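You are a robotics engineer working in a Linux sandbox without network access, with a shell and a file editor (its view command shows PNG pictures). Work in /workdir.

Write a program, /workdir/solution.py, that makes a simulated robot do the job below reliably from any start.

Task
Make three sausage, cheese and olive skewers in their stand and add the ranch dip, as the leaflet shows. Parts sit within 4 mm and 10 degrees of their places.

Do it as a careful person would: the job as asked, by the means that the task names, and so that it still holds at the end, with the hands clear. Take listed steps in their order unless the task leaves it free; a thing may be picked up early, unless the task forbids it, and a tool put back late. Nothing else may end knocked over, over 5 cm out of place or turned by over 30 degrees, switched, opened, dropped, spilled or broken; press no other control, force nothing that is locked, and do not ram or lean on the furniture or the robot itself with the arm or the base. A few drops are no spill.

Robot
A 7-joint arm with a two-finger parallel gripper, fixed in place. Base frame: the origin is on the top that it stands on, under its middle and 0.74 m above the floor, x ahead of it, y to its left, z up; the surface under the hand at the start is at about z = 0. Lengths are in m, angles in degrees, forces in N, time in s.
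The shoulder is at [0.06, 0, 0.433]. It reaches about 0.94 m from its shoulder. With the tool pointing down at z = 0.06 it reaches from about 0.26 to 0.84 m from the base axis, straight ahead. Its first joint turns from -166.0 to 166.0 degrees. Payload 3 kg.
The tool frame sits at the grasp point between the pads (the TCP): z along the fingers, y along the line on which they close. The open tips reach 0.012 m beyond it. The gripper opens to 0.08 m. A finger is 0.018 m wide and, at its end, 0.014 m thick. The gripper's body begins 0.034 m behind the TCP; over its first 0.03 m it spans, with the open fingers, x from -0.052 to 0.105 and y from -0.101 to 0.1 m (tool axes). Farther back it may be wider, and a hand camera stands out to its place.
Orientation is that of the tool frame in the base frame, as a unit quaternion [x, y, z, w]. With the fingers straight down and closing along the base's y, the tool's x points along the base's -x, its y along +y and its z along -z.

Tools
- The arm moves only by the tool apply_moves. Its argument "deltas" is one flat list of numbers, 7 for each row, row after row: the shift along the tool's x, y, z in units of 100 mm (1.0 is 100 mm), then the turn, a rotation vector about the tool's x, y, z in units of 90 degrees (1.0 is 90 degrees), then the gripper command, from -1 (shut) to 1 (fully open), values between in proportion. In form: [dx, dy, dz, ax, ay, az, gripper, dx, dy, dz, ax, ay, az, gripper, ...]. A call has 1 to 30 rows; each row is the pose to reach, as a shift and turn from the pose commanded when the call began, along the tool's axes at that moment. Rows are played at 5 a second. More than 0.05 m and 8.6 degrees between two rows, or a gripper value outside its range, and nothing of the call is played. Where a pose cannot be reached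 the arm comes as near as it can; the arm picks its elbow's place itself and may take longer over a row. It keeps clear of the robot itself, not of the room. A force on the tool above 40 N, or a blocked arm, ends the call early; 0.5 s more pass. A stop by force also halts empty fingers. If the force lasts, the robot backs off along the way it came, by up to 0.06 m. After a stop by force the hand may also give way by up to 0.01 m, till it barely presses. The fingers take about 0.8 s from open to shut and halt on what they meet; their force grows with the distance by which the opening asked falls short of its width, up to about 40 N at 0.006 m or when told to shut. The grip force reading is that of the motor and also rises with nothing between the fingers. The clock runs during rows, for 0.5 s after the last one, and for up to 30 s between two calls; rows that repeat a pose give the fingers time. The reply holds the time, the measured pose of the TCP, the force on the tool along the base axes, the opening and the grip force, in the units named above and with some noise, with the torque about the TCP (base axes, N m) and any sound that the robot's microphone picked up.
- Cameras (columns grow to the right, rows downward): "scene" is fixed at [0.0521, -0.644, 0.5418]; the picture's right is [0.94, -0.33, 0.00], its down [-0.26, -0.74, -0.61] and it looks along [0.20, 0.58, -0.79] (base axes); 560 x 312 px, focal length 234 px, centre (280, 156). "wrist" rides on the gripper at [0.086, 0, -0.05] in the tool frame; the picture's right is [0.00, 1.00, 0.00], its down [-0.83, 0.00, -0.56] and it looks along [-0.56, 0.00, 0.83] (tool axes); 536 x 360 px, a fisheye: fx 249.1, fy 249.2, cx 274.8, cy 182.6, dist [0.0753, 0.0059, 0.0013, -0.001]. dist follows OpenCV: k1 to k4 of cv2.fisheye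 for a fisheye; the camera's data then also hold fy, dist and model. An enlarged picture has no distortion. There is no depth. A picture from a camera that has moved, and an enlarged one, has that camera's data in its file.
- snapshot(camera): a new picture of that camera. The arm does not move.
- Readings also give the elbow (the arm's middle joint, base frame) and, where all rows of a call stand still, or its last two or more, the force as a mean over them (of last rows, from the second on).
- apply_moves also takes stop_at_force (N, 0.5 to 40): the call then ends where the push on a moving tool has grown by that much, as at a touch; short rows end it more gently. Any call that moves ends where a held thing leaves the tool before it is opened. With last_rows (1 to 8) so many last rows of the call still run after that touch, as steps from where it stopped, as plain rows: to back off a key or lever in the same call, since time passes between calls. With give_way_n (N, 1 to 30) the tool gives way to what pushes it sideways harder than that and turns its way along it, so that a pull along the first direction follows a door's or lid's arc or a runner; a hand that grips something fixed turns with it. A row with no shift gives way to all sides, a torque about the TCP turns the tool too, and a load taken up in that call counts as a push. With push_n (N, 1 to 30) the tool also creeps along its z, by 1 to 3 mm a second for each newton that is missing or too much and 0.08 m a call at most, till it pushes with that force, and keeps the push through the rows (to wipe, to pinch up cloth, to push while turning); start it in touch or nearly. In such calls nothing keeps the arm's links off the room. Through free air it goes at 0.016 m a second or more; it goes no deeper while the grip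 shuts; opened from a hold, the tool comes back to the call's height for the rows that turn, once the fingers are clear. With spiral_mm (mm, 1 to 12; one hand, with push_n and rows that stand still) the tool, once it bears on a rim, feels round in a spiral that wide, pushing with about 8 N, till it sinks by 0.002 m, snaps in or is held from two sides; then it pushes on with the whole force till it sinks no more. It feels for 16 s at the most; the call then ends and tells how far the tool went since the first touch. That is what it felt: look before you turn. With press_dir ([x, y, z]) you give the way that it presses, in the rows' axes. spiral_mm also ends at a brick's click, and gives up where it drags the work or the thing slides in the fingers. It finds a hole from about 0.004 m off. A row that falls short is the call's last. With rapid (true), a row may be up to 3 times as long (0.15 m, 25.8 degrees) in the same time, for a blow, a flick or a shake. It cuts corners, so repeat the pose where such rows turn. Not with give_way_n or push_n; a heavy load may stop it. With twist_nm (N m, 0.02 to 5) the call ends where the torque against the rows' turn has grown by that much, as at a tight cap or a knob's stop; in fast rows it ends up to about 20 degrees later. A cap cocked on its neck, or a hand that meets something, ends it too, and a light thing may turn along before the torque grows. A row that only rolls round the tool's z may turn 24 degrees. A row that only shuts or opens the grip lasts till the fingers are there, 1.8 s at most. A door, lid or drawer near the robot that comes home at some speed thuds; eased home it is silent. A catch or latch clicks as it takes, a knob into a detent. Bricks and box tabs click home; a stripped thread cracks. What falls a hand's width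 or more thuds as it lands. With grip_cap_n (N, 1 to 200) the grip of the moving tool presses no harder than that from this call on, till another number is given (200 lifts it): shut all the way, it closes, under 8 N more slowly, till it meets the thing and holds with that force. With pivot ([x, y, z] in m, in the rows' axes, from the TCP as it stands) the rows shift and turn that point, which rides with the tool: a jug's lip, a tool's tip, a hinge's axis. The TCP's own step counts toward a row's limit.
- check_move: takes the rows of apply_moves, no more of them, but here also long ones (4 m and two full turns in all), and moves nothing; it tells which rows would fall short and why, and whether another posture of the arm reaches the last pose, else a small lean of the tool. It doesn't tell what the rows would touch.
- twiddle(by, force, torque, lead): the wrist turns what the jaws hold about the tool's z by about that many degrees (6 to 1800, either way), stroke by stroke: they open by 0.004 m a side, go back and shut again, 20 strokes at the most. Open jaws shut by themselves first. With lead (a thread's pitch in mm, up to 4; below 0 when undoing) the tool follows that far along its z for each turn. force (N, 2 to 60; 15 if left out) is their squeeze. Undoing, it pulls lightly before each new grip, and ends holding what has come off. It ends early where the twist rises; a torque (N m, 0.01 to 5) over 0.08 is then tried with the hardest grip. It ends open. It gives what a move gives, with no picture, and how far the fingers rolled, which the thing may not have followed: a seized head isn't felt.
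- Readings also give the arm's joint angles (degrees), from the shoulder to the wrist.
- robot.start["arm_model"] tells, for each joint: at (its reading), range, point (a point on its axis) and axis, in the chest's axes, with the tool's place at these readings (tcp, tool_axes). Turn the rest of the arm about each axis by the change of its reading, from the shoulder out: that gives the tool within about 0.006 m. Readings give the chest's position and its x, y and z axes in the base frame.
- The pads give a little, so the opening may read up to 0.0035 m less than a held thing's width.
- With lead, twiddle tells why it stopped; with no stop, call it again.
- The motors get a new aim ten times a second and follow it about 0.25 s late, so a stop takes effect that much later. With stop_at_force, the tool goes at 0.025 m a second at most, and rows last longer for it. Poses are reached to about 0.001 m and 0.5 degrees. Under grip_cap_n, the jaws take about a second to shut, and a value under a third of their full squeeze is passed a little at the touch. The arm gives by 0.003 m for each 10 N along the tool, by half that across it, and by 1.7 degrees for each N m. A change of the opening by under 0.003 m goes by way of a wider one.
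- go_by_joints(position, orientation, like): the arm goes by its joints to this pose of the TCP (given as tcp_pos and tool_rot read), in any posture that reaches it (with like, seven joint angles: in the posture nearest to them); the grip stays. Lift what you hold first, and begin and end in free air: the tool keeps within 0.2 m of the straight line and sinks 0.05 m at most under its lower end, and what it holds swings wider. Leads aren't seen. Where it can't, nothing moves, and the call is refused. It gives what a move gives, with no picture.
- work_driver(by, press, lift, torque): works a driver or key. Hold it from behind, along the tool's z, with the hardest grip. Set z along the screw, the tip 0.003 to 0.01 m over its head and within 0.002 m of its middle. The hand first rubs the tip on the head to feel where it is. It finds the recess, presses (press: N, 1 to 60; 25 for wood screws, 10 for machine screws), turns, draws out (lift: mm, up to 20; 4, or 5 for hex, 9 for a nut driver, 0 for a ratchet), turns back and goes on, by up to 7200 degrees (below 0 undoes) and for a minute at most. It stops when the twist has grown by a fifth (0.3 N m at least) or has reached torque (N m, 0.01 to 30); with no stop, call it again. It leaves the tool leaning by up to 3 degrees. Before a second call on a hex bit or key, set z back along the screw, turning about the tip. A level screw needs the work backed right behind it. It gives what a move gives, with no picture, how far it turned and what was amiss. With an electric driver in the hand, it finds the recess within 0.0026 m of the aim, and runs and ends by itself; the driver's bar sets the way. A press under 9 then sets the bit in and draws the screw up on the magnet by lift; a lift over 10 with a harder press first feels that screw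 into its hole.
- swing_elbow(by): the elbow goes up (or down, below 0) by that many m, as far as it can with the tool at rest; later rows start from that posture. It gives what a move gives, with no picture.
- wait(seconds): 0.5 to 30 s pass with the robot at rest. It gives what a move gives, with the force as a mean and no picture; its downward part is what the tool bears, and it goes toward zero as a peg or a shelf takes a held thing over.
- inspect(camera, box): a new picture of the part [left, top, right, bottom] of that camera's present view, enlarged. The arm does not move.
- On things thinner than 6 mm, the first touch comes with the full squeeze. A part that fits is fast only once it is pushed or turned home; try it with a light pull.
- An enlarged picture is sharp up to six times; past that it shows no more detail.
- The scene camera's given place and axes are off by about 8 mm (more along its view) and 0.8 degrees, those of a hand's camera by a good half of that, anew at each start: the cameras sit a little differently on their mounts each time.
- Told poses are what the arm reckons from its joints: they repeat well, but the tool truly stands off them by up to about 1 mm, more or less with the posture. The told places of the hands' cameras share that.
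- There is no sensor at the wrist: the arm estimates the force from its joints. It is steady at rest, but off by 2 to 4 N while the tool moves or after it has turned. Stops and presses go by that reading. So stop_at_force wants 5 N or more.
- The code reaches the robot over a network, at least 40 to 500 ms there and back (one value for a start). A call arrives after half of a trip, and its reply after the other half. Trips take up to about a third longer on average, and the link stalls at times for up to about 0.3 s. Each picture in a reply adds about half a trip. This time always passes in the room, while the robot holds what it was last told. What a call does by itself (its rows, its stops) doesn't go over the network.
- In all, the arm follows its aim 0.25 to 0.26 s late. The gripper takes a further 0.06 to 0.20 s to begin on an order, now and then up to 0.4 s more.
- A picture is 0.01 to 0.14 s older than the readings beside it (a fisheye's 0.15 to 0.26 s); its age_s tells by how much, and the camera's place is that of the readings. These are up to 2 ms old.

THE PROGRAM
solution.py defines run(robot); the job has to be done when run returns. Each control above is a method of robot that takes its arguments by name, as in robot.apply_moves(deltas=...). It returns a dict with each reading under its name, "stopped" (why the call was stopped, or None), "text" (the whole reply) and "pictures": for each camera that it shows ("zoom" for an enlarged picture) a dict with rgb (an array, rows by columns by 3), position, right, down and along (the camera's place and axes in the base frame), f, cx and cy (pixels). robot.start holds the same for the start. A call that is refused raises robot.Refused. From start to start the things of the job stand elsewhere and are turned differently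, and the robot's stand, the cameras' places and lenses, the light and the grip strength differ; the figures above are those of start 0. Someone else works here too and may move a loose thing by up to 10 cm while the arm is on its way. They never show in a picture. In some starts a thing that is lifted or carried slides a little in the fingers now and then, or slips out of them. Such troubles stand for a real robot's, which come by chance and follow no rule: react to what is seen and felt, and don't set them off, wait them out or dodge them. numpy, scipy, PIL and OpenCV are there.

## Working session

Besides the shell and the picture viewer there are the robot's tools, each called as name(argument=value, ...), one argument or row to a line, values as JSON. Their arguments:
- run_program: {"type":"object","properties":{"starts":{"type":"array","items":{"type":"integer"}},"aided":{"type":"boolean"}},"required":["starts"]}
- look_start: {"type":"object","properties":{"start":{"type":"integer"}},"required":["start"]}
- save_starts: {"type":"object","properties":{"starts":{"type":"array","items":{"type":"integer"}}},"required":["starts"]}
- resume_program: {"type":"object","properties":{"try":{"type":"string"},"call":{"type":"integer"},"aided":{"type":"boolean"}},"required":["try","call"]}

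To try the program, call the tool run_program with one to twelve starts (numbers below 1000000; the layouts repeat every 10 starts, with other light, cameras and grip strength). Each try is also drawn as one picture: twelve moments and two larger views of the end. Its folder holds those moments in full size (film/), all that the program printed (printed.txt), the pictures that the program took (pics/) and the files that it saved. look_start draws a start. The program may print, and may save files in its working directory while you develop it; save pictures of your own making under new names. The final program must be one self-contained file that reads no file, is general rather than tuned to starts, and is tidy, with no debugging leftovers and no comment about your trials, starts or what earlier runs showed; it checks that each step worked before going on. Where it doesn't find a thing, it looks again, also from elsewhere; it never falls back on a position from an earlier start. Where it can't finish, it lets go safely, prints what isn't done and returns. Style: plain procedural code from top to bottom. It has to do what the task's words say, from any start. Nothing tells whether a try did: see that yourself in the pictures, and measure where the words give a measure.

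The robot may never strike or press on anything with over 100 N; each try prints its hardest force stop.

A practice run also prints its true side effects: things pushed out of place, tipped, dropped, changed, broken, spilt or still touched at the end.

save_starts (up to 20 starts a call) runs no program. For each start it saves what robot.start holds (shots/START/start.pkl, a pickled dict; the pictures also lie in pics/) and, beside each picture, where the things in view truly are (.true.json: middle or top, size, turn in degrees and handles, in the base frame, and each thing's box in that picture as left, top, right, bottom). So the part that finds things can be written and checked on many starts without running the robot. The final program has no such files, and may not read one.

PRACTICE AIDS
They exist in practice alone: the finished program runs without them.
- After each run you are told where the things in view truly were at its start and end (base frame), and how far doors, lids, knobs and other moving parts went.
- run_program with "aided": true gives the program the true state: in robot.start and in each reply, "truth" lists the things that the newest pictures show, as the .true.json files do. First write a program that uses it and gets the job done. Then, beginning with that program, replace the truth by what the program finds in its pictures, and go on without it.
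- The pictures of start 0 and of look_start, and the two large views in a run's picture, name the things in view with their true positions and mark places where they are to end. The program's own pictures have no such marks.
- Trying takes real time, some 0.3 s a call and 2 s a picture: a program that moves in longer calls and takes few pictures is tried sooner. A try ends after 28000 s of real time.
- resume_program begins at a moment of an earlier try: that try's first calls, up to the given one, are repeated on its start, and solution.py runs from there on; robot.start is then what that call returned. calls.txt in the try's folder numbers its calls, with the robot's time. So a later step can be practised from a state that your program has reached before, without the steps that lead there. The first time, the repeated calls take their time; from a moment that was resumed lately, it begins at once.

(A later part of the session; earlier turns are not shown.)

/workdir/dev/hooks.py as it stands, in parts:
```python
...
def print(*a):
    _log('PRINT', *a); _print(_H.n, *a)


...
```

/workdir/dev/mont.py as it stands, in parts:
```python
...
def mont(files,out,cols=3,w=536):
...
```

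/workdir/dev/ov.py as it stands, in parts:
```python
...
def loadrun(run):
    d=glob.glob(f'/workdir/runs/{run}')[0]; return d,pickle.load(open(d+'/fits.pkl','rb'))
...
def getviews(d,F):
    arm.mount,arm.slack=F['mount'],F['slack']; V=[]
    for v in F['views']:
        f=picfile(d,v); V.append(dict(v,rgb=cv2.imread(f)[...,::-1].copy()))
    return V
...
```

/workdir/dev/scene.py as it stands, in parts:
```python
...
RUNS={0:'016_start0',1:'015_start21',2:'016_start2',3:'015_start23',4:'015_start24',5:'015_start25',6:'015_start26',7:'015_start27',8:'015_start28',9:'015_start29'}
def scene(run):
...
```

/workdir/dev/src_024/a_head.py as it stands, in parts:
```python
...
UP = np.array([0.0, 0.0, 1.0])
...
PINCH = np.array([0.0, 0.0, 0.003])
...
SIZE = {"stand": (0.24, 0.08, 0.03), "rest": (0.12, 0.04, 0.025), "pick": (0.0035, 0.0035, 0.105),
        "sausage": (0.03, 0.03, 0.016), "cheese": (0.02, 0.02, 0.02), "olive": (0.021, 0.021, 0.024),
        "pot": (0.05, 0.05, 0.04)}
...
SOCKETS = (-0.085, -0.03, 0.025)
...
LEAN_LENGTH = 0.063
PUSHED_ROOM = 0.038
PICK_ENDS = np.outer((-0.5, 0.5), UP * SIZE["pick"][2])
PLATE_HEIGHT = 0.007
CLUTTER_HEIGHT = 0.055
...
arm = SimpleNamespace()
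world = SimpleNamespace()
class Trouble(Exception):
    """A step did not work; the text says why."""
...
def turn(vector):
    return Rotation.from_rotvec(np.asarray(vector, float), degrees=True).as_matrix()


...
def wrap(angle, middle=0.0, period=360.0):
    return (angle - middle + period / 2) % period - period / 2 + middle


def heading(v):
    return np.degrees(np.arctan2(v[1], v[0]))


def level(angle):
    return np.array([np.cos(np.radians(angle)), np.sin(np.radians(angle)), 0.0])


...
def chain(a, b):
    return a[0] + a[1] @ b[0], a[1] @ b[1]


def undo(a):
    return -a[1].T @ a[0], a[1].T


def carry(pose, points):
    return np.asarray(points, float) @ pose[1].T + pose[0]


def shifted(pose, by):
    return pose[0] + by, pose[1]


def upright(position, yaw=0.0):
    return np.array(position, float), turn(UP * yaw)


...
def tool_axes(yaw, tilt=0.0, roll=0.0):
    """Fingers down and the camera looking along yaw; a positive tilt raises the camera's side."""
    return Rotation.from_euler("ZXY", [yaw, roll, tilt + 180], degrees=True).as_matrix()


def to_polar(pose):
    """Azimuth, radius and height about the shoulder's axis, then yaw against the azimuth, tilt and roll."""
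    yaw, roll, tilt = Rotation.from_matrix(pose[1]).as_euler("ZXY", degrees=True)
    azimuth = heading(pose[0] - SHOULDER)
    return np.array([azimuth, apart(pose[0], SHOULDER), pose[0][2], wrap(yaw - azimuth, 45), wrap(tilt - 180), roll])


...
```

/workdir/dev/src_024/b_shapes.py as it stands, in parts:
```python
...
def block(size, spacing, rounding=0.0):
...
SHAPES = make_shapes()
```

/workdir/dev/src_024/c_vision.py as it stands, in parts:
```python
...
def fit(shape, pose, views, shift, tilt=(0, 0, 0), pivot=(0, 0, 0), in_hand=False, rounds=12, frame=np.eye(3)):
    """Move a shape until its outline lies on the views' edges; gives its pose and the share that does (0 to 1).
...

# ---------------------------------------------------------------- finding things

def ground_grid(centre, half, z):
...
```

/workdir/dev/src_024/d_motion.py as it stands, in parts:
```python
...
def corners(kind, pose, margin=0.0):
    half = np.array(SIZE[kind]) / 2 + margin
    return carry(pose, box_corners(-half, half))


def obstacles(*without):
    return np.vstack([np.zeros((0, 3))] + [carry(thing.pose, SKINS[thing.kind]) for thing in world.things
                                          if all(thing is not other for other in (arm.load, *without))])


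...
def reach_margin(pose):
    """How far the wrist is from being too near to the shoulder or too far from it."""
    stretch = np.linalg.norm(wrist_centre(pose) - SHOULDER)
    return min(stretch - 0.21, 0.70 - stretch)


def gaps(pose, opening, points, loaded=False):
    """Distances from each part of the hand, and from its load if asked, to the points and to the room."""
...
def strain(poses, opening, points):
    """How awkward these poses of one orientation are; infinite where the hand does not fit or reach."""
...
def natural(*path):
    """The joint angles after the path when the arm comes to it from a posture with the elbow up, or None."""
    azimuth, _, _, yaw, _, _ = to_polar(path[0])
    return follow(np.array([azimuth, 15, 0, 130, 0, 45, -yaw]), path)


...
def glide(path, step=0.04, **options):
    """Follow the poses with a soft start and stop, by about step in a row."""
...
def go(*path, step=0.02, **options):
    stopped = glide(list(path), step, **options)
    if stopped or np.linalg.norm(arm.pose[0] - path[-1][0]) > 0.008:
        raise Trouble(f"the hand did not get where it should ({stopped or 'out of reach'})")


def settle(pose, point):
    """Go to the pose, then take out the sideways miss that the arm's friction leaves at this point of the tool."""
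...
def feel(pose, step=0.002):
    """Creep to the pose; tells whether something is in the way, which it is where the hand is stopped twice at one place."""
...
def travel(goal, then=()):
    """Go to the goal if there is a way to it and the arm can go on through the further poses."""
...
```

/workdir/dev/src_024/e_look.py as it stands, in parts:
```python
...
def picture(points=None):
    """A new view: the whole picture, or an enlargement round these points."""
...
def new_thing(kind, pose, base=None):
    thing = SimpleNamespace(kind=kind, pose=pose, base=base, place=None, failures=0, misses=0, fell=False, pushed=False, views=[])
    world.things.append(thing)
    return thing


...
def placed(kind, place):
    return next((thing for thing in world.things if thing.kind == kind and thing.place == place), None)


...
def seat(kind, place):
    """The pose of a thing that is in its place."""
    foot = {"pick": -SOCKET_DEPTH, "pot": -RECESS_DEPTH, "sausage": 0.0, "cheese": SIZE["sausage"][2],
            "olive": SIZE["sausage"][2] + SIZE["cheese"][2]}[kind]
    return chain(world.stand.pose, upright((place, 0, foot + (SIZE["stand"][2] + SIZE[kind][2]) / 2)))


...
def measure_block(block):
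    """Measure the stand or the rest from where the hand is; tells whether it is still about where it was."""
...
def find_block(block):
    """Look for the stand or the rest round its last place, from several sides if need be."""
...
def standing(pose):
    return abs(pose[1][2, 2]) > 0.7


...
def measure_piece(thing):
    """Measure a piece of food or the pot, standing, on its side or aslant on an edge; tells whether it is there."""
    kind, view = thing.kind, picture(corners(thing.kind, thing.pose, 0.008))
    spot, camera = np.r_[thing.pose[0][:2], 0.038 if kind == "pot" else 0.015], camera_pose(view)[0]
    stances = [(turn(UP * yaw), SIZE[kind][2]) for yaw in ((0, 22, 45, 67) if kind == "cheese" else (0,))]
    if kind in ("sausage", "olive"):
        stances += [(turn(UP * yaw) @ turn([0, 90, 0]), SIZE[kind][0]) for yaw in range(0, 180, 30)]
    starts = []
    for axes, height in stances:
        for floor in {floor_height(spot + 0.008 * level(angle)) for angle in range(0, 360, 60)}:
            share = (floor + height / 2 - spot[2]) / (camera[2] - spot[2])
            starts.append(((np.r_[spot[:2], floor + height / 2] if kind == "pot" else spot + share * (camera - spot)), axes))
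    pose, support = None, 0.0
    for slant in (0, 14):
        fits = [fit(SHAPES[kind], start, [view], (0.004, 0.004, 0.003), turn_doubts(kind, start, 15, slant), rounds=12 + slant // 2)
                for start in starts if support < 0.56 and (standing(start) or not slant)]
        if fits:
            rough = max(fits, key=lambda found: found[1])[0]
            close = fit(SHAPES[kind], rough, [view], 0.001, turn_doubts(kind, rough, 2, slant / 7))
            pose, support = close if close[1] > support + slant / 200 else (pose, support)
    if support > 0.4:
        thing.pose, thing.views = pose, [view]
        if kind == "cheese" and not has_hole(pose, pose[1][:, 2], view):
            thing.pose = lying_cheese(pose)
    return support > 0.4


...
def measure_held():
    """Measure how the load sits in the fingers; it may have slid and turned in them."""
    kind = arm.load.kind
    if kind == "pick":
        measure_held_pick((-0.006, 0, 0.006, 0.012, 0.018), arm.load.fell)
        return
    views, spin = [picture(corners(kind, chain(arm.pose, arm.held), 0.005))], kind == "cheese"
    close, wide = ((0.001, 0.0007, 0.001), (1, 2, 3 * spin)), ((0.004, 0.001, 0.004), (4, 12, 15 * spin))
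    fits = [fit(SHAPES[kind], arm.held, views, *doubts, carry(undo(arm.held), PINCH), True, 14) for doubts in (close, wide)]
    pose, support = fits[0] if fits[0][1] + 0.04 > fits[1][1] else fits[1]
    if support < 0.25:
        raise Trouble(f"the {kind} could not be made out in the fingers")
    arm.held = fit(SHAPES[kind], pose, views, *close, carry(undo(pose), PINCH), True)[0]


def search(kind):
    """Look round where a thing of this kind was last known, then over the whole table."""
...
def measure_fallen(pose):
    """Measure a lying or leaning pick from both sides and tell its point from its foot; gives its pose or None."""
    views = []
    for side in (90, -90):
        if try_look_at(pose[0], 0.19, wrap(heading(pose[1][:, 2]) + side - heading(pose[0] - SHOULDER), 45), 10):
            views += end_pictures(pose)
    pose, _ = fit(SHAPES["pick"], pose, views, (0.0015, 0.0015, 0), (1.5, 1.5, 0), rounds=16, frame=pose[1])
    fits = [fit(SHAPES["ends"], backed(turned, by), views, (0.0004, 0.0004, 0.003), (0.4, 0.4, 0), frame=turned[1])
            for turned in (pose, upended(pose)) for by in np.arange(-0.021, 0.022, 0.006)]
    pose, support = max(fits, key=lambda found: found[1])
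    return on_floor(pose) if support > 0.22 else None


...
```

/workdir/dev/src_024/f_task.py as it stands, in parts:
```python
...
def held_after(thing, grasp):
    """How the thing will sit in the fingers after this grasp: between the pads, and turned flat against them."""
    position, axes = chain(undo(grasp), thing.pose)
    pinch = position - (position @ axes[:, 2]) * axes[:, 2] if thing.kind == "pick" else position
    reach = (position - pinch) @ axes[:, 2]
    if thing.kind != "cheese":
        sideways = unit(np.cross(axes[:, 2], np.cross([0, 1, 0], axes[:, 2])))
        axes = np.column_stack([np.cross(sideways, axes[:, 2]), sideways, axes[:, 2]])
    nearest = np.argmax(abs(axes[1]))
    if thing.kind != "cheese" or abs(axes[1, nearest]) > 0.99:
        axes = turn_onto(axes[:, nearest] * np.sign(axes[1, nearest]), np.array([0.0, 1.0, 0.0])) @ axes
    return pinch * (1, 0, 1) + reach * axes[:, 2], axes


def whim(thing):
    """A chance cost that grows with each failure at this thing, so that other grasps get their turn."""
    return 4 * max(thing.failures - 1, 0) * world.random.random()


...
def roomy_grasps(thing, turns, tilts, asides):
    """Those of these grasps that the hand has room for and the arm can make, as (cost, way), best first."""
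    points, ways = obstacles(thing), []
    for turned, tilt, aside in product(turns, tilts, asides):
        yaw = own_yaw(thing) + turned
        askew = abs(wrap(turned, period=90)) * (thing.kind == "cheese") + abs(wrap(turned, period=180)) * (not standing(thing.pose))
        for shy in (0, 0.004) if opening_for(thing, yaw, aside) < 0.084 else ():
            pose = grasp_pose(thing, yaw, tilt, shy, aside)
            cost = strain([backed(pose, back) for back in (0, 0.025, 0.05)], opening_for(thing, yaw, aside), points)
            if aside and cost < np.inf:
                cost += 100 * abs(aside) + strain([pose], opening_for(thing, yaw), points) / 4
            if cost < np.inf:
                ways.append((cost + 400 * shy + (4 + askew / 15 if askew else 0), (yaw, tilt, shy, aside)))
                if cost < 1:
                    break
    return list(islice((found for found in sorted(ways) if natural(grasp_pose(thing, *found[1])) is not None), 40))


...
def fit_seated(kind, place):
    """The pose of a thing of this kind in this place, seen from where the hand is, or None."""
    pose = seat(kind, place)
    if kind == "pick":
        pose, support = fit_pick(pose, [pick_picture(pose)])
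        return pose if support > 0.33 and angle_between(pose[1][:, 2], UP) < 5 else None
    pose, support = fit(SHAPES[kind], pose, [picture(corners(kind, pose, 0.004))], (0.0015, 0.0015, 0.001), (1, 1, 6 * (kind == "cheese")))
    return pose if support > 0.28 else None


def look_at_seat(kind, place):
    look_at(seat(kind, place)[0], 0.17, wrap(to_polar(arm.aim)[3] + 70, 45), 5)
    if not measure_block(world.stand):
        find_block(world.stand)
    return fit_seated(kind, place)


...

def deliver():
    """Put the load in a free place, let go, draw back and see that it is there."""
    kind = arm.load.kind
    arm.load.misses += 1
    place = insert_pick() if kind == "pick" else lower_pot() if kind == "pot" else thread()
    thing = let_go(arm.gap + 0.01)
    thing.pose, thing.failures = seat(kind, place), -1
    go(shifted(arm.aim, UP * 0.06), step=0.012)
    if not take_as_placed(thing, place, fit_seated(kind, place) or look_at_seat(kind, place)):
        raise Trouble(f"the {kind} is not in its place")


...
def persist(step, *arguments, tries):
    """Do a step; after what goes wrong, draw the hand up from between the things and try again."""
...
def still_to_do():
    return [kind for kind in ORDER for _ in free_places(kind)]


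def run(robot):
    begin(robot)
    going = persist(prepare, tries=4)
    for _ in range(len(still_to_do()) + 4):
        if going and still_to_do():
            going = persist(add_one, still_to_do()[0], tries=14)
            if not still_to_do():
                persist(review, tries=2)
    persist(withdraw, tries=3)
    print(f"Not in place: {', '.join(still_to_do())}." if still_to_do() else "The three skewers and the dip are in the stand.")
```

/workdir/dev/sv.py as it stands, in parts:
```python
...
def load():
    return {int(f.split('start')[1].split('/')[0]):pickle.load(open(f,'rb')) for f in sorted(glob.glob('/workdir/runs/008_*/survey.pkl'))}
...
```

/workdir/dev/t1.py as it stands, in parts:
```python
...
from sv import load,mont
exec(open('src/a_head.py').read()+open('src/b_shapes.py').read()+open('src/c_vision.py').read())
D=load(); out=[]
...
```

View /workdir/runs/025_start53/film.png

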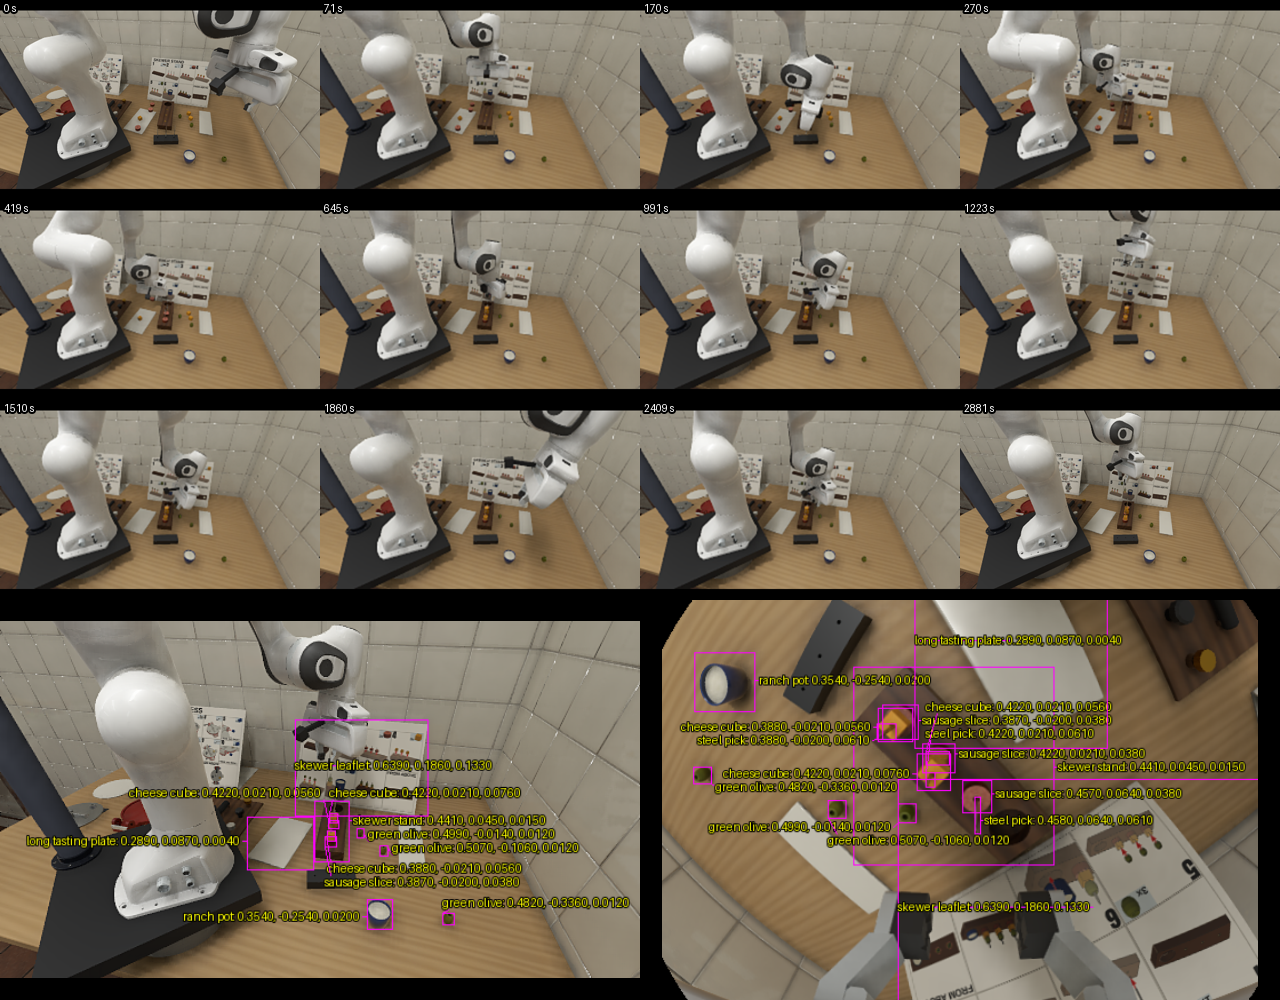

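```bash
cd /workdir; cat dev/mont.py; ls runs/025_start53/pics | sed -n 1,12p; python3 - <<'E'
import json,glob
fs=sorted(glob.glob('/workdir/runs/025_start53/pics/*.json'))
print(len(fs)); print(json.load(open(fs[10])))
E
awk '{print $1,$2,$4}' runs/025_start53/calls.txt | awk '$3=="inspect"||$3=="snapshot"{n++; if(n%10==0) printf "%d:%s@%s ", n,$1,$2}' | cut -c1-900
```

```text
import sys,cv2,numpy as np
def mont(files,out,cols=3,w=536):
    ims=[]
    for f in files:
        i=cv2.imread(f) if isinstance(f,str) else f
        i=cv2.resize(i,(w,int(i.shape[0]*w/i.shape[1])),interpolation=cv2.INTER_AREA if w<i.shape[1] else cv2.INTER_CUBIC)
        if isinstance(f,str): cv2.putText(i,f.split('/')[-1][:-4],(3,14),0,0.45,(0,255,255),1)
        ims.append(i)
    R=[]
    for k in range(0,len(ims),cols):
        r=ims[k:k+cols]; h=max(i.shape[0] for i in r)
        r=[np.pad(i,((0,h-i.shape[0]),(0,0),(0,0))) for i in r]+[np.zeros((h,w,3),np.uint8)]*(cols-len(r))
        R.append(np.hstack(r))
    cv2.imwrite(out,np.vstack(R))
if __name__=='__main__':
    mont(sys.argv[3:],'/workdir/pics/m.png',int(sys.argv[1]),int(sys.argv[2]))
000_scene.json
000_scene.png
000_wrist.json
000_wrist.png
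002_wrist.json
002_wrist.png
006_wrist.json
006_wrist.png
009_wrist.json
009_wrist.png
013_wrist.json
013_wrist.png
693
{'position': [0.375, 0.0404, 0.2672], 'right': [-0.1326, 0.9912, -0.0], 'down': [0.9604, 0.1285, 0.2472], 'along': [0.2451, 0.0327, -0.969], 'f': 430.6, 'cx': 284.2, 'cy': 290.7, 'age_s': 0.187}
10:29@59.9 20:60@126.9 30:89@174.4 40:117@220.3 50:146@280.2 60:182@332.9 70:219@400.0 80:251@453.2 90:285@515.0 100:321@576.3 110:355@634.5 120:381@670.5 130:412@710.2 140:443@747.8 150:476@786.9 160:507@826.6 170:538@866.0 180:569@905.3 190:600@944.7 200:631@984.2 210:662@1024.0 220:693@1064.4 230:725@1106.6 240:756@1146.6 250:787@1186.3 260:818@1225.6 270:849@1264.8 280:880@1304.5 290:911@1344.0 300:942@1383.4 310:974@1425.1 320:1005@1464.5 330:1036@1503.9 340:1067@1543.0 350:1098@1582.5 360:1129@1621.9 370:1160@1661.1 380:1191@1700.5 390:1223@1742.1 400:1254@1780.3 410:1285@1819.4 420:1316@1857.6 430:1347@1895.7 440:1378@1935.2 450:1409@1974.7 460:1440@2013.8 470:1471@2053.1 480:1502@2092.5 490:1534@2134.4 500:1565@2174.1 510:1595@2203.7 520:1626@2242.0 530:1657@2277.1 540:1689@2316.5 550:1720@2356.2 560:1751@2395.4 570:1781@2422.6 580:1809@2456.6 590:1840@2492.8 600:1871@2531.2 610:
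```

```bash
cd /workdir; python3 - <<'E'
import glob,sys,re
sys.path.insert(0,'dev')
from mont import mont
fs=sorted(glob.glob('runs/025_start53/pics/*.png'),key=lambda f:int(f.split('/')[-1].split('_')[0]))
fs=[f for f in fs if 'scene' not in f]
print(len(fs))
mont(fs[76:112],'pics/m.png',9,170)
E
```

```text
692
```

View /workdir/pics/m.png

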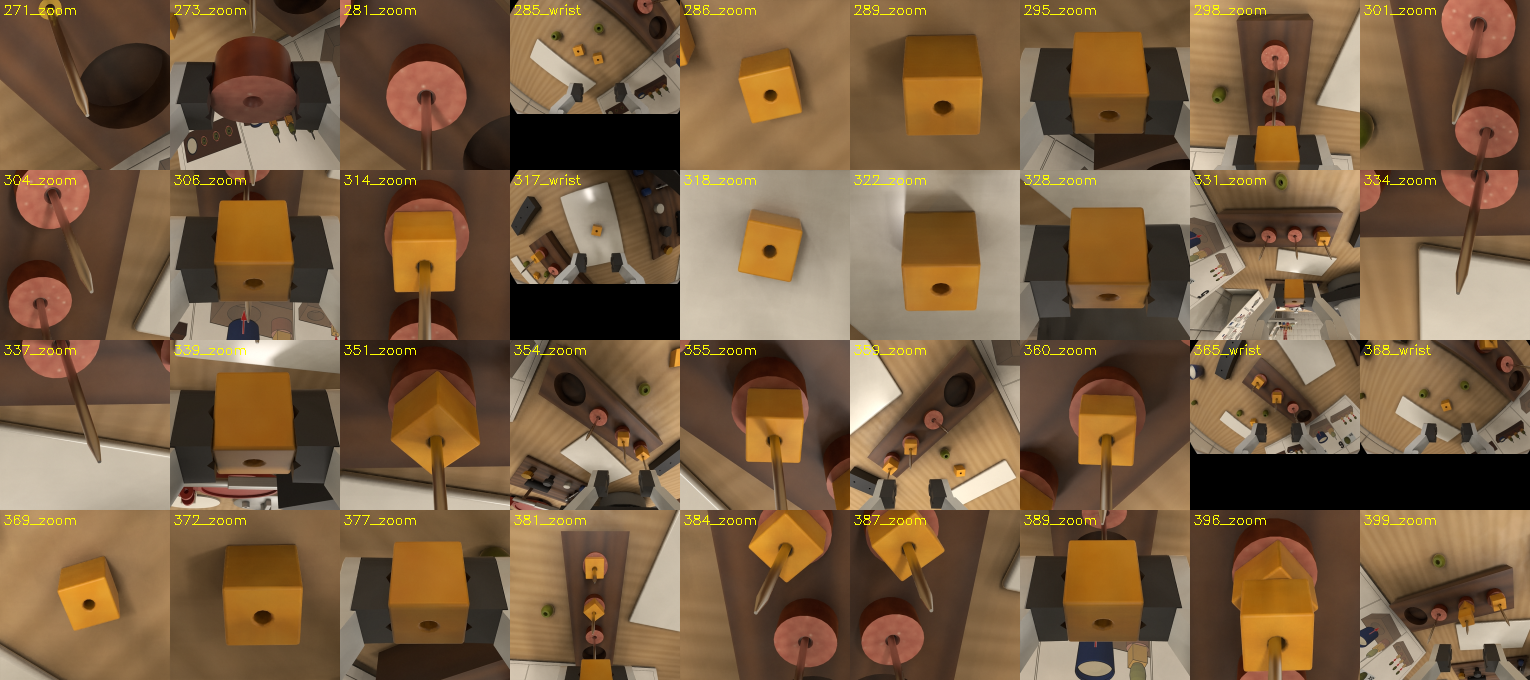

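```bash
cd /workdir; sed -n '304,314p;337,352p' runs/025_start53/calls.txt | tr '\n' ';'; echo; python3 - <<'E'
import glob,sys,re,json,numpy as np
sys.path.insert(0,'dev')
from mont import mont
fs=sorted(glob.glob('runs/025_start53/pics/*.png'),key=lambda f:int(f.split('/')[-1].split('_')[0]))
fs=[f for f in fs if 'scene' not in f]
mont(fs[40:76],'pics/m.png',9,170)
for n in (306,314,339,351):
    print(n,json.load(open(f'runs/025_start53/pics/{n}_zoom.json')))
E
grep -h "OVER\|fit_seated cheese" runs/02[123]_*/log.txt | grep -B1 "fit_seated cheese" | grep -v '^--' | cut -c1-170 | head -0
python3 - <<'E'
import re,glob,numpy as np
for f in sorted(glob.glob('/workdir/runs/0[12][0-9]_*/log.txt')):
    if int(f.split('/')[3][:3])<15: continue
    L=open(f).read().split('\n'); over=None; sy=None; out=[]
    for l in L:
        if 'OVER' in l: over=l
        m=re.search(r'measure_block stand.*true yaw ([-\d.]+)',l)
        if m: sy=float(m.group(1))
        m=re.search(r'fit_seated cheese.*true yaw ([-\d.]+)',l)
        if m and over and sy is not None:
            d=re.search(r'OVER \[\s*([-\d.e]+)\s+([-\d.e]+)',over)
            out.append((round(float(d.group(2))*1000), round((float(m.group(1))-sy+45)%90-45))); over=None
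    print(f.split('/')[3],out)
E
```

```text
304 542.9 s apply_moves;305 546.1 s apply_moves;306 548.7 s apply_moves;307 550.4 s apply_moves;308 553.2 s apply_moves;309 555.5 s apply_moves;310 557.0 s apply_moves;311 559.2 s apply_moves;312 559.4 s inspect;313 560.2 s check_move;314 562.9 s apply_moves;337 606.4 s inspect;338 607.2 s check_move;339 610.9 s apply_moves;340 611.0 s inspect;341 611.6 s check_move;342 613.3 s apply_moves;343 613.4 s inspect;344 613.6 s check_move;345 615.5 s apply_moves;346 615.6 s inspect;347 618.6 s apply_moves;348 618.7 s inspect;349 621.9 s apply_moves;350 625.1 s apply_moves;351 628.4 s apply_moves;352 630.6 s apply_moves;
306 {'position': [0.3352, -0.0823, 0.1971], 'right': [-0.7759, 0.6308, 0.0031], 'down': [0.5343, 0.6546, 0.5348], 'along': [0.3352, 0.4167, -0.845], 'f': 944.5, 'cx': 240.2, 'cy': -169.9, 'age_s': 0.178}
314 {'position': [0.3352, -0.0874, 0.1927], 'right': [-0.7811, 0.6244, 0.0146], 'down': [0.5286, 0.6484, 0.5479], 'along': [0.3326, 0.4355, -0.8364], 'f': 1456.4, 'cx': 254.5, 'cy': 301.5, 'age_s': 0.163}
339 {'position': [0.4985, -0.0415, 0.1773], 'right': [-0.6431, -0.7658, 0.002], 'down': [-0.5393, 0.4547, 0.7088], 'along': [-0.5437, 0.4547, -0.7054], 'f': 1018.1, 'cx': 238.5, 'cy': -183.2, 'age_s': 0.176}
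351 {'position': [0.4936, -0.0393, 0.1808], 'right': [-0.6611, -0.7497, -0.0281], 'down': [-0.5824, 0.4892, 0.6492], 'along': [-0.4729, 0.4457, -0.76], 'f': 1445.0, 'cx': 230.1, 'cy': 392.0, 'age_s': 0.183}
015_start21 []
015_start23 []
015_start24 []
015_start25 []
015_start26 []
015_start27 []
015_start28 []
015_start29 []
016_start0 []
016_start2 []
016_start3 []
016_start4 []
016_start6 []
016_start9 []
017_start0 []
017_start4 []
017_start9 []
018_start0 []
018_start4 []
018_start9 []
019_start30 [(18, -2), (18, 0), (18, -4)]
019_start31 [(19, 0), (20, 2), (18, 0)]
019_start35 [(20, 0), (18, 0), (18, 2)]
019_start36 []
019_start39 [(18, -2), (19, -1), (18, 0)]
021_start32 [(18, 0), (20, 0), (20, -1)]
021_start33 [(20, 1), (20, -2), (17, 0)]
021_start34 [(18, 2), (17, -3), (18, 1)]
021_start36 [(18, 0), (12, -2), (18, 0)]
021_start37 [(23, -1), (20, 0), (18, -1)]
021_start38 [(20, -1), (16, -1), (18, 0)]
022_start32 [(18, 0), (19, 1), (20, 0)]
022_start42 [(20, 0), (19, 1), (20, 1)]
023_start40 [(18, 0), (20, 0), (18, 1)]
023_start41 [(18, 1), (20, -2), (16, -1)]
023_start44 [(18, -1), (26, -1), (16, 0)]
023_start47 [(20, 2), (18, 0), (18, 0)]
024_start43 []
024_start45 []
024_start48 []
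```

```bash
cd /workdir; sed -n '312,323p' runs/025_start53/calls.txt | tr '\n' ';'; echo; sed -n '346,364p' runs/025_start53/calls.txt | tr '\n' ';'; echo; ls shots/0 shots/0/pics; python3 -c "
import json; d=json.load(open('shots/0/pics/000_wrist.true.json'))
print(type(d)); 
for t in (d if isinstance(d,list) else d.get('things',d))[:4]: print(t)"
```

```text
312 559.4 s inspect;313 560.2 s check_move;314 562.9 s apply_moves;315 563.0 s inspect;316 563.9 s inspect;317 564.8 s check_move;318 570.1 s apply_moves;319 575.4 s apply_moves;320 575.5 s inspect;321 576.3 s inspect;322 579.8 s go_by_joints;323 580.0 s check_move;
346 615.6 s inspect;347 618.6 s apply_moves;348 618.7 s inspect;349 621.9 s apply_moves;350 625.1 s apply_moves;351 628.4 s apply_moves;352 630.6 s apply_moves;353 632.1 s apply_moves;354 634.4 s apply_moves;355 634.5 s inspect;356 635.2 s check_move;357 638.7 s apply_moves;358 638.8 s inspect;359 639.3 s inspect;360 641.6 s go_by_joints;361 641.8 s check_move;362 644.9 s apply_moves;363 645.0 s inspect;364 645.5 s inspect;
shots/0:
pics
start.pkl

shots/0/pics:
000_scene.json
000_scene.png
000_scene.true.json
000_wrist.json
000_wrist.png
000_wrist.true.json
<class 'dict'>
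{'name': 'skewer stand', 'centre': [0.335, -0.388, 0.015], 'size': [0.24, 0.08, 0.03], 'yaw': -177.0, 'tilt': 0, 'foot_top_z': [0.0, 0.03], 'box': [206, 14, 287, 186]}
{'name': 'sausage slice', 'centre': [0.065, -0.387, 0.008], 'size': [0.03, 0.03, 0.016], 'yaw': 5.0, 'tilt': 0, 'foot_top_z': [0.0, 0.016], 'box': [238, -118, 268, -88]}
{'name': 'cheese cube', 'centre': [0.41, -0.269, 0.01], 'size': [0.02, 0.02, 0.02], 'yaw': -85.0, 'tilt': 0, 'foot_top_z': [0.0, 0.02], 'box': [326, 146, 342, 164]}
{'name': 'green olive', 'centre': [0.335, -0.586, 0.012], 'size': [0.021, 0.021, 0.024], 'yaw': 163.0, 'tilt': 0, 'foot_top_z': [0.0, 0.024], 'box': [120, 105, 136, 121]}
```

View /workdir/pics/m.png

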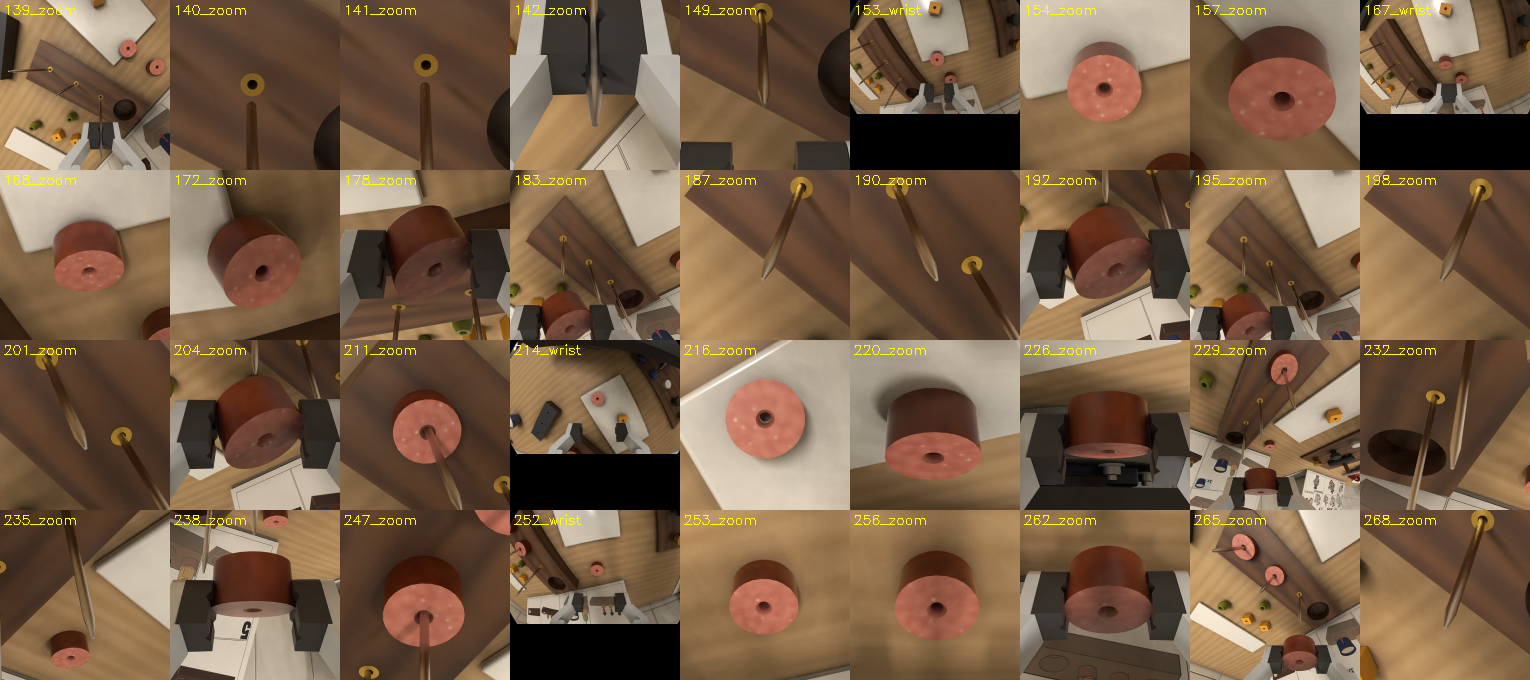

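```bash
cd /workdir; cat dev/ed.py; cat dev/scene.py; python3 - <<'E'
import re,glob,numpy as np,collections
S=collections.defaultdict(list)
for f in sorted(glob.glob('/workdir/runs/0[12][0-9]_*/log.txt')):
    if int(f.split('/')[3][:3])<19: continue
    for l in open(f):
        m=re.search(r'(measure_held|fit_seated|measure_again) (\w+)( hand)? s=([\d.]+)',l)
        if m: S[m.group(1),m.group(2)].append(float(m.group(4)))
for k,v in sorted(S.items()): print(k,len(v),np.percentile(v,[0,2,10,50,90]).round(2))
E
```

```text
def sub(p,*pairs):
    p='/workdir/'+p; s=open(p).read()
    for a,b in pairs:
        assert s.count(a)==1,(p,a,s.count(a))
        s=s.replace(a,b)
    open(p,'w').write(s)
def block(p,start,end,new):
    p='/workdir/'+p; s=open(p).read(); i=s.index(start); j=s.index(end,i) if end else len(s)
    open(p,'w').write(s[:i]+new+s[j:])
import sys,re
sys.path.insert(0,'/workdir/dev')
from ov import *
read_model(pickle.load(open('/workdir/shots/0/start.pkl','rb')))
RUNS={0:'016_start0',1:'015_start21',2:'016_start2',3:'015_start23',4:'015_start24',5:'015_start25',6:'015_start26',7:'015_start27',8:'015_start28',9:'015_start29'}
def scene(run):
    d,P=loadrun(run); world.maps={k:v.astype(float) for k,v in P['maps'].items()}; world.things=[]; arm.load=None; arm.mount=P['mount']; arm.slack=0.0012
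    L=[l for l in open(d+'/log.txt') if ' things ' in l][0]; T=eval(L[L.index('things')+7:])
    world.stand=new_thing('stand',[f for f in P['fits'] if f['kind']=='stand'][11]['out'][0])
    world.stand.pose=upright(np.r_[world.stand.pose[0][:2],0.015],heading(world.stand.pose[1][:,0]))
    world.rest=new_thing('rest',[f for f in P['fits'] if f['kind']=='rest'][0]['out'][0])
    for k,x,y in T:
        if k=='pick': new_thing(k,upright((x,y,0.0575)),world.rest)
        elif k not in('stand','rest'): new_thing(k,upright((x,y,SIZE[k][2]/2+floor_height(np.array([x,y,0])))))
    return d,P
('fit_seated', 'cheese') 48 [0.55 0.56 0.57 0.6  0.62]
('fit_seated', 'olive') 92 [0.55 0.55 0.59 0.64 0.67]
('fit_seated', 'pot') 30 [0.38 0.44 0.5  0.56 0.59]
('fit_seated', 'sausage') 49 [0.07 0.65 0.71 0.72 0.73]
('measure_again', 'cheese') 122 [0.02 0.04 0.39 0.55 0.59]
('measure_again', 'olive') 122 [0.07 0.41 0.49 0.64 0.69]
('measure_again', 'pick') 2 [0.48 0.48 0.48 0.48 0.49]
('measure_again', 'pot') 32 [0.43 0.47 0.53 0.59 0.64]
('measure_again', 'sausage') 130 [0.03 0.24 0.52 0.69 0.74]
('measure_again', 'tip') 57 [0.42 0.44 0.53 0.67 0.72]
('measure_held', 'cheese') 104 [0.43 0.49 0.5  0.55 0.59]
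('measure_held', 'olive') 106 [0.53 0.6  0.64 0.71 0.75]
('measure_held', 'pot') 30 [0.49 0.5  0.51 0.55 0.58]
('measure_held', 'sausage') 107 [0.63 0.65 0.69 0.72 0.75]
```

```bash
cd /workdir; python3 - <<'E'
import sys; sys.path.insert(0,'dev'); from ed import *
sub('src/f_task.py',
('''    pose, support = fit(SHAPES[kind], pose, [picture(corners(kind, pose, 0.004))], (0.0015, 0.0015, 0.001), (1, 1, 6 * (kind == "cheese")))
    return pose if support > 0.28 else None
''','''    views, spin = [picture(corners(kind, pose, 0.004))], kind == "cheese"
    pose, support = best_of(fit(SHAPES[kind], chain(pose, upright((0, 0, 0), yaw)), views, (0.0015, 0.0015, 0.001), (1, 1, 8 * spin))
                            for yaw in (CUBE_YAWS if spin else (0,)))
    return pose if support > 0.3 else None
'''),
('''    if thing.kind != "cheese" or abs(axes[1, nearest]) > 0.99:
''','''    if thing.kind == "pick" or abs(axes[1, nearest]) > (0.99 if standing(thing.pose) or thing.kind == "cheese" else 0.9):
'''),
('''        askew = abs(wrap(turned, period=90)) * (thing.kind == "cheese") + abs(wrap(turned, period=180)) * (not standing(thing.pose))
''','''        askew = abs(wrap(turned, period=90)) * (thing.kind == "cheese") + abs(wrap(turned, period=180)) * (not standing(thing.pose))
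        slant = 20 * max(abs(thing.pose[1][:, 2] @ level(yaw + 90)) - 0.07, 0) * standing(thing.pose)
'''),
('''ways.append((cost + 400 * shy + (4''','''ways.append((cost + slant + 400 * shy + (4'''),
('''def deliver():
''','''def askew_by(thing):
    return abs(wrap(heading(thing.pose[1][:, 0]) - heading(world.stand.pose[1][:, 0]), period=90))


def square_up(thing):
    """Brush along a cheese cube that has spun on its pick with the pad of one finger, which turns it square with the stand."""
    points, ways, arm.opening = obstacles(thing), [], 0.028
    for yaw, tilt, side in product(heading(world.stand.pose[1][:, 1]) + np.array([0, 180]), (35, 42, -35, -42), (-1, 1)):
        axes, ahead = tool_axes(yaw, tilt), -np.sign(tilt) * level(yaw)
        edge = thing.pose[0] + 0.009 * (ahead + side * axes[:, 1]) + 0.005 * UP
        end = edge - axes @ (np.sign(tilt) * 0.009, side * arm.opening / 2, 0.0115), axes
        path = [shifted(end, rise * UP - back * ahead) for rise, back in ((0.06, 0.028), (0, 0.028), (0, 0))]
        ways.append((strain(path, arm.opening, points) + whim(thing), path, 0.004 * side * axes[:, 1]))
    thing.failures = max(thing.failures, 1) + 1
    for cost, (above, before, end), away in sorted(ways, key=lambda way: way[0]):
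        if cost < np.inf and travel(above, [before, end]):
            if not feel(before, 0.005):
                settle(before, PINCH)
                glide([shifted(arm.aim, end[0] - before[0])], 0.003, stop_at_force=10)
            go(shifted(arm.aim, away), shifted(before, away), shifted(above, away), step=0.008)
            thing.pose = look_at_seat(thing.kind, thing.place) or thing.pose
            break
    if askew_by(thing) > SQUARE_WITHIN:
        raise Trouble("a cheese cube is not square with the stand")


def deliver():
'''),
('''            going = persist(add_one, still_to_do()[0], tries=14)
''','''            going = persist(add_one, still_to_do()[0], tries=14)
            for thing in crooked_cheese():
                if not placed("olive", thing.place) and thing.failures < 2:
                    persist(square_up, thing, tries=4)
'''),
('''def run(robot):
''','''def crooked_cheese():
    return [thing for thing in world.things if thing.kind == "cheese" and thing.place is not None and askew_by(thing) > SQUARE_WITHIN]


def run(robot):
'''),
('''    print(f"Not in place: {', '.join(still_to_do())}." if still_to_do() else "The three skewers and the dip are in the stand.")
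''','''    undone = still_to_do() + ["cheese (not square with the stand)" for _ in crooked_cheese()]
    print(f"Not in place: {', '.join(undone)}." if undone else "The three skewers and the dip are in the stand.")
'''))
sub('src/a_head.py',('PUSHED_ROOM = 0.038\n','PUSHED_ROOM = 0.038\nCUBE_YAWS, SQUARE_WITHIN = (0, 22, 45, 67), 6\n'))
sub('src/c_vision.py',('''# ---------------------------------------------------------------- finding things
''','''def best_of(fits):
    return max(fits, key=lambda found: found[1])


# ---------------------------------------------------------------- finding things
'''))
sub('src/e_look.py',
('for yaw in ((0, 22, 45, 67) if kind == "cheese" else (0,))]','for yaw in (CUBE_YAWS if kind == "cheese" else (0,))]'),
('rough = max(fits, key=lambda found: found[1])[0]','rough = best_of(fits)[0]'),
('pose, support = max(fits, key=lambda found: found[1])','pose, support = best_of(fits)'),
('''    if support < 0.25:
        raise Trouble(f"the {kind} could not be made out in the fingers")
''','''    if support < 0.43:
        rolled = [(arm.held[0], turn([roll, 0, 0]) @ arm.held[1]) for roll in (-27, -18, -9, 9, 18, 27)]
        pose, support = best_of(fits + [fit(SHAPES[kind], start, views, *wide, carry(undo(start), PINCH), True, 14) for start in rolled])
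    if support < 0.25:
        raise Trouble(f"the {kind} could not be made out in the fingers")
'''))
E
cat > dev/t23.py <<'E'
from scene import *
# false positives of the seat test, and square_up's room in all layouts
import time
for run in ('023_start41','022_start32','021_start37'):
    d,P=loadrun(run); out=[]
    for F in P['fits']:
        if F['caller']=='fit_seated' and F['kind'] in ('sausage','cheese'):
            V=getviews(d,F); k={'sausage':'cheese','cheese':'olive'}[F['kind']]
            pose=shifted(F['pose'],UP*(SIZE[k][2]+SIZE[F['kind']][2])/2)
            s=best_of(fit(SHAPES[k],chain(pose,upright((0,0,0),y)),V,(0.0015,0.0015,0.001),(1,1,8*(k=='cheese'))) for y in (CUBE_YAWS if k=='cheese' else (0,)))[1]
            out.append((k,round(float(s),2)))
    print(run,out)
for lay,run in RUNS.items():
    scene(run); world.things=[t for t in world.things if t.kind not in ('pick','sausage','cheese')]
    for k in ('pick','sausage','cheese'):
        for x in SOCKETS: new_thing(k,seat(k,x),world.stand).place=x
    res=[]
    for x in SOCKETS:
        thing=placed('cheese',x); points=obstacles(thing); arm.opening=0.028; c=[]
        for yaw, tilt, side in product(heading(world.stand.pose[1][:, 1]) + np.array([0, 180]), (35, 42, -35, -42), (-1, 1)):
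            axes, ahead = tool_axes(yaw, tilt), -np.sign(tilt) * level(yaw)
            edge = thing.pose[0] + 0.009 * (ahead + side * axes[:, 1]) + 0.005 * UP
            end = edge - axes @ (np.sign(tilt) * 0.009, side * arm.opening / 2, 0.0115), axes
            path = [shifted(end, rise * UP - back * ahead) for rise, back in ((0.06, 0.028), (0, 0.028), (0, 0))]
            s=strain(path,0.028,points)
            if s<np.inf and natural(*path) is not None: c.append((round(float(s),1),tilt))
        res.append((len(c),min(c,default=None)))
    print(lay,res)
E
cd dev; python3 t23.py
```

```text
023_start41 [('cheese', 0.17), ('cheese', 0.16), ('cheese', 0.17), ('cheese', 0.15), ('olive', 0.07), ('olive', 0.12), ('olive', 0.09)]
022_start32 [('cheese', 0.16), ('cheese', 0.13), ('cheese', 0.16), ('olive', 0.06), ('olive', 0.1), ('olive', 0.09)]
021_start37 [('cheese', 0.16), ('cheese', 0.19), ('cheese', 0.12), ('olive', 0.07), ('olive', 0.08), ('olive', 0.09)]
0 [(0, None), (8, (5.6, 42)), (8, (4.6, 42))]
1 [(0, None), (0, None), (0, None)]
2 [(0, None), (0, None), (0, None)]
3 [(8, (4.6, 42)), (8, (5.6, 42)), (8, (4.6, 42))]
4 [(0, None), (0, None), (0, None)]
5 [(0, None), (0, None), (0, None)]
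6 [(2, (4.7, 35)), (4, (5.8, 35)), (4, (4.7, 35))]
7 [(0, None), (0, None), (0, None)]
8 [(0, None), (0, None), (0, None)]
9 [(0, None), (0, None), (0, None)]
```

```bash
cd /workdir/dev; cat > t24.py <<'E'
from scene import *
for lay in (0,1,4,7):
    scene(RUNS[lay]); world.things=[t for t in world.things if t.kind not in ('pick','sausage','cheese')]
    for k in ('pick','sausage','cheese'):
        for x in SOCKETS: new_thing(k,seat(k,x),world.stand).place=x
    thing=placed('cheese',SOCKETS[0]); points=obstacles(thing); arm.opening=0.028
    for yaw, tilt, side in product(heading(world.stand.pose[1][:, 1]) + np.array([0, 180]), (42, -42), (1,)):
        axes, ahead = tool_axes(yaw, tilt), -np.sign(tilt) * level(yaw)
        edge = thing.pose[0] + 0.009 * (ahead + side * axes[:, 1]) + 0.005 * UP
        end = edge - axes @ (np.sign(tilt) * 0.009, side * arm.opening / 2, 0.0115), axes
        path = [shifted(end, rise * UP - back * ahead) for rise, back in ((0.06, 0.028), (0, 0.028), (0, 0))]
        g=np.min([gaps(p,0.028,points) for p in path],0)
        print(lay,np.round(to_polar(end),2),round(reach_margin(end),3),natural(*path) is not None,[(i,round(float(x)*1000,1)) for i,x in enumerate(g) if x<0.005])
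E
python3 t24.py
```

```text
0 [-47.66   0.53   0.06 -40.19  42.     0.  ] 0.108 True [(7, 3.3), (18, -10.4), (19, -17.5)]
0 [-46.89   0.52   0.06 -40.95 -42.     0.  ] 0.204 False [(7, 3.3), (18, -3.7), (19, -10.0)]
0 [-4.6070e+01  5.3000e-01  6.0000e-02  1.3822e+02  4.2000e+01  0.0000e+00] 0.211 True [(7, 3.3), (18, -12.6), (19, -19.1)]
0 [-4.6840e+01  5.3000e-01  6.0000e-02  1.3899e+02 -4.2000e+01  0.0000e+00] 0.103 True [(7, 3.3), (18, -19.3), (19, -27.5)]
1 [10.53  0.35  0.06 34.47 42.    0.  ] 0.224 True [(7, 3.3), (19, -60.1)]
1 [  9.51   0.34   0.06  35.49 -42.     0.  ] 0.066 False [(7, 3.3)]
1 [1.090e+01 3.400e-01 6.000e-02 2.141e+02 4.200e+01 0.000e+00] 0.062 False [(7, 3.3)]
1 [ 1.190e+01  3.500e-01  6.000e-02  2.131e+02 -4.200e+01  0.000e+00] 0.221 True [(7, 3.3), (19, -60.1)]
4 [-41.13   0.39   0.06  33.85  42.    -0.  ] 0.23 True [(7, 3.3), (18, -4.0), (19, -75.0)]
4 [-42.03   0.38   0.06  34.75 -42.     0.  ] 0.092 False [(7, 3.3)]
4 [-4.0780e+01  3.7000e-01  6.0000e-02  2.1349e+02  4.2000e+01  0.0000e+00] 0.088 False [(7, 3.3)]
4 [-3.989e+01  3.800e-01  6.000e-02  2.126e+02 -4.200e+01  0.000e+00] 0.234 True [(7, 3.3), (18, -9.3), (19, -77.5)]
7 [-34.92   0.33   0.06  35.    42.     0.  ] 0.207 True [(7, 3.3), (19, -60.0)]
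7 [-36.01   0.32   0.06  36.09 -42.     0.  ] 0.053 False [(7, 3.3)]
7 [-3.4550e+01  3.2000e-01  6.0000e-02  2.1463e+02  4.2000e+01  0.0000e+00] 0.049 False [(7, 3.3)]
7 [-3.3480e+01  3.3000e-01  6.0000e-02  2.1356e+02 -4.2000e+01  0.0000e+00] 0.203 True [(7, 3.3), (19, -60.0)]
```

```bash
cd /workdir; python3 - <<'E'
import sys; sys.path.insert(0,'dev'); from ed import *
block('src/f_task.py','def square_up(thing):','def deliver():','''def brushings(thing):
    """Ways to draw the edge of the shut fingers along one side of a cheese cube on its pick, as (cost, path), best first."""
    points, ways = obstacles(thing), []
    for yaw, tilt, side in product(heading(world.stand.pose[1][:, 1]) + np.array([0, 180]), (16, 22, -16, -22), (-1, 1)):
        axes, away = tool_axes(yaw, tilt), np.sign(tilt) * level(yaw)
        flush = thing.pose[0] + 0.005 * UP + 0.0092 * away - axes @ (np.sign(tilt) * 0.009, 0, 0.0115), axes
        path = [shifted(flush, rise * UP + off * away + side * back * axes[:, 1]) for rise, off, back in
                ((0.06, 0.012, 0.028), (0, 0.012, 0.028), (0, 0, 0.025), (0, 0, 0), (0, 0.012, 0), (0.06, 0.012, 0))]
        ways.append((strain(path, 0, points) + whim(thing), path))
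    return sorted((way for way in ways if way[0] < np.inf), key=lambda way: way[0])


def square_up(thing):
    """Turn a cheese cube that has spun on its pick until it is square with the stand."""
    thing.failures, arm.opening = max(thing.failures, 1) + 1, 0
    for _, path in brushings(thing):
        if travel(path[0], path[1:]):
            if not measure_block(world.stand):
                find_block(world.stand)
                raise Trouble("the stand is not where it was")
            if not feel(path[1], 0.005):
                glide(path[2:4], 0.002, stop_at_force=10)
            go(*path[4:], step=0.008)
            thing.pose = look_at_seat(thing.kind, thing.place) or thing.pose
            break
    if askew_by(thing) > SQUARE_WITHIN:
        raise Trouble("a cheese cube is not square with the stand")


''')
E
cat > dev/t24.py <<'E'
from scene import *
for lay in RUNS:
    scene(RUNS[lay]); world.things=[t for t in world.things if t.kind not in ('pick','sausage','cheese')]
    for k in ('pick','sausage','cheese'):
        for x in SOCKETS: new_thing(k,seat(k,x),world.stand).place=x
    res=[]
    for x in SOCKETS:
        W=[w for w in brushings(placed('cheese',x)) if natural(*w[1]) is not None]
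        res.append((len(W),)+((round(float(W[0][0]),1),np.round(to_polar(W[0][1][0])[3:5]).tolist()) if W else ()))
    print(lay,res)
E
cd dev; python3 t24.py
```

```text
0 [(0,), (16, 3.2, [-31.0, 22.0]), (14, 3.1, [-26.0, 22.0])]
1 [(4, 3.6, [35.0, 22.0]), (4, 3.6, [35.0, 22.0]), (7, 3.5, [53.0, -22.0])]
2 [(1, 4.9, [41.0, -16.0]), (3, 3.7, [47.0, -22.0]), (4, 3.5, [51.0, -22.0])]
3 [(8, 3.1, [-29.0, 22.0]), (8, 3.2, [-37.0, 22.0]), (11, 3.2, [-43.0, 22.0])]
4 [(2, 4.4, [34.0, 16.0]), (4, 4.2, [40.0, 16.0]), (6, 3.5, [51.0, -22.0])]
5 [(4, 3.5, [34.0, 22.0]), (5, 4.1, [41.0, 16.0]), (7, 3.5, [58.0, -22.0])]
6 [(4, 3.1, [46.0, 22.0]), (4, 3.2, [40.0, 22.0]), (4, 3.1, [25.0, 22.0])]
7 [(4, 3.5, [28.0, 22.0]), (4, 3.6, [35.0, 22.0]), (5, 3.5, [47.0, 22.0])]
8 [(4, 3.7, [34.0, 22.0]), (5, 3.9, [41.0, 22.0]), (7, 3.5, [58.0, -22.0])]
9 [(14, 3.1, [115.0, 22.0]), (12, 3.3, [119.0, 22.0]), (9, 3.2, [-44.0, 22.0])]
```

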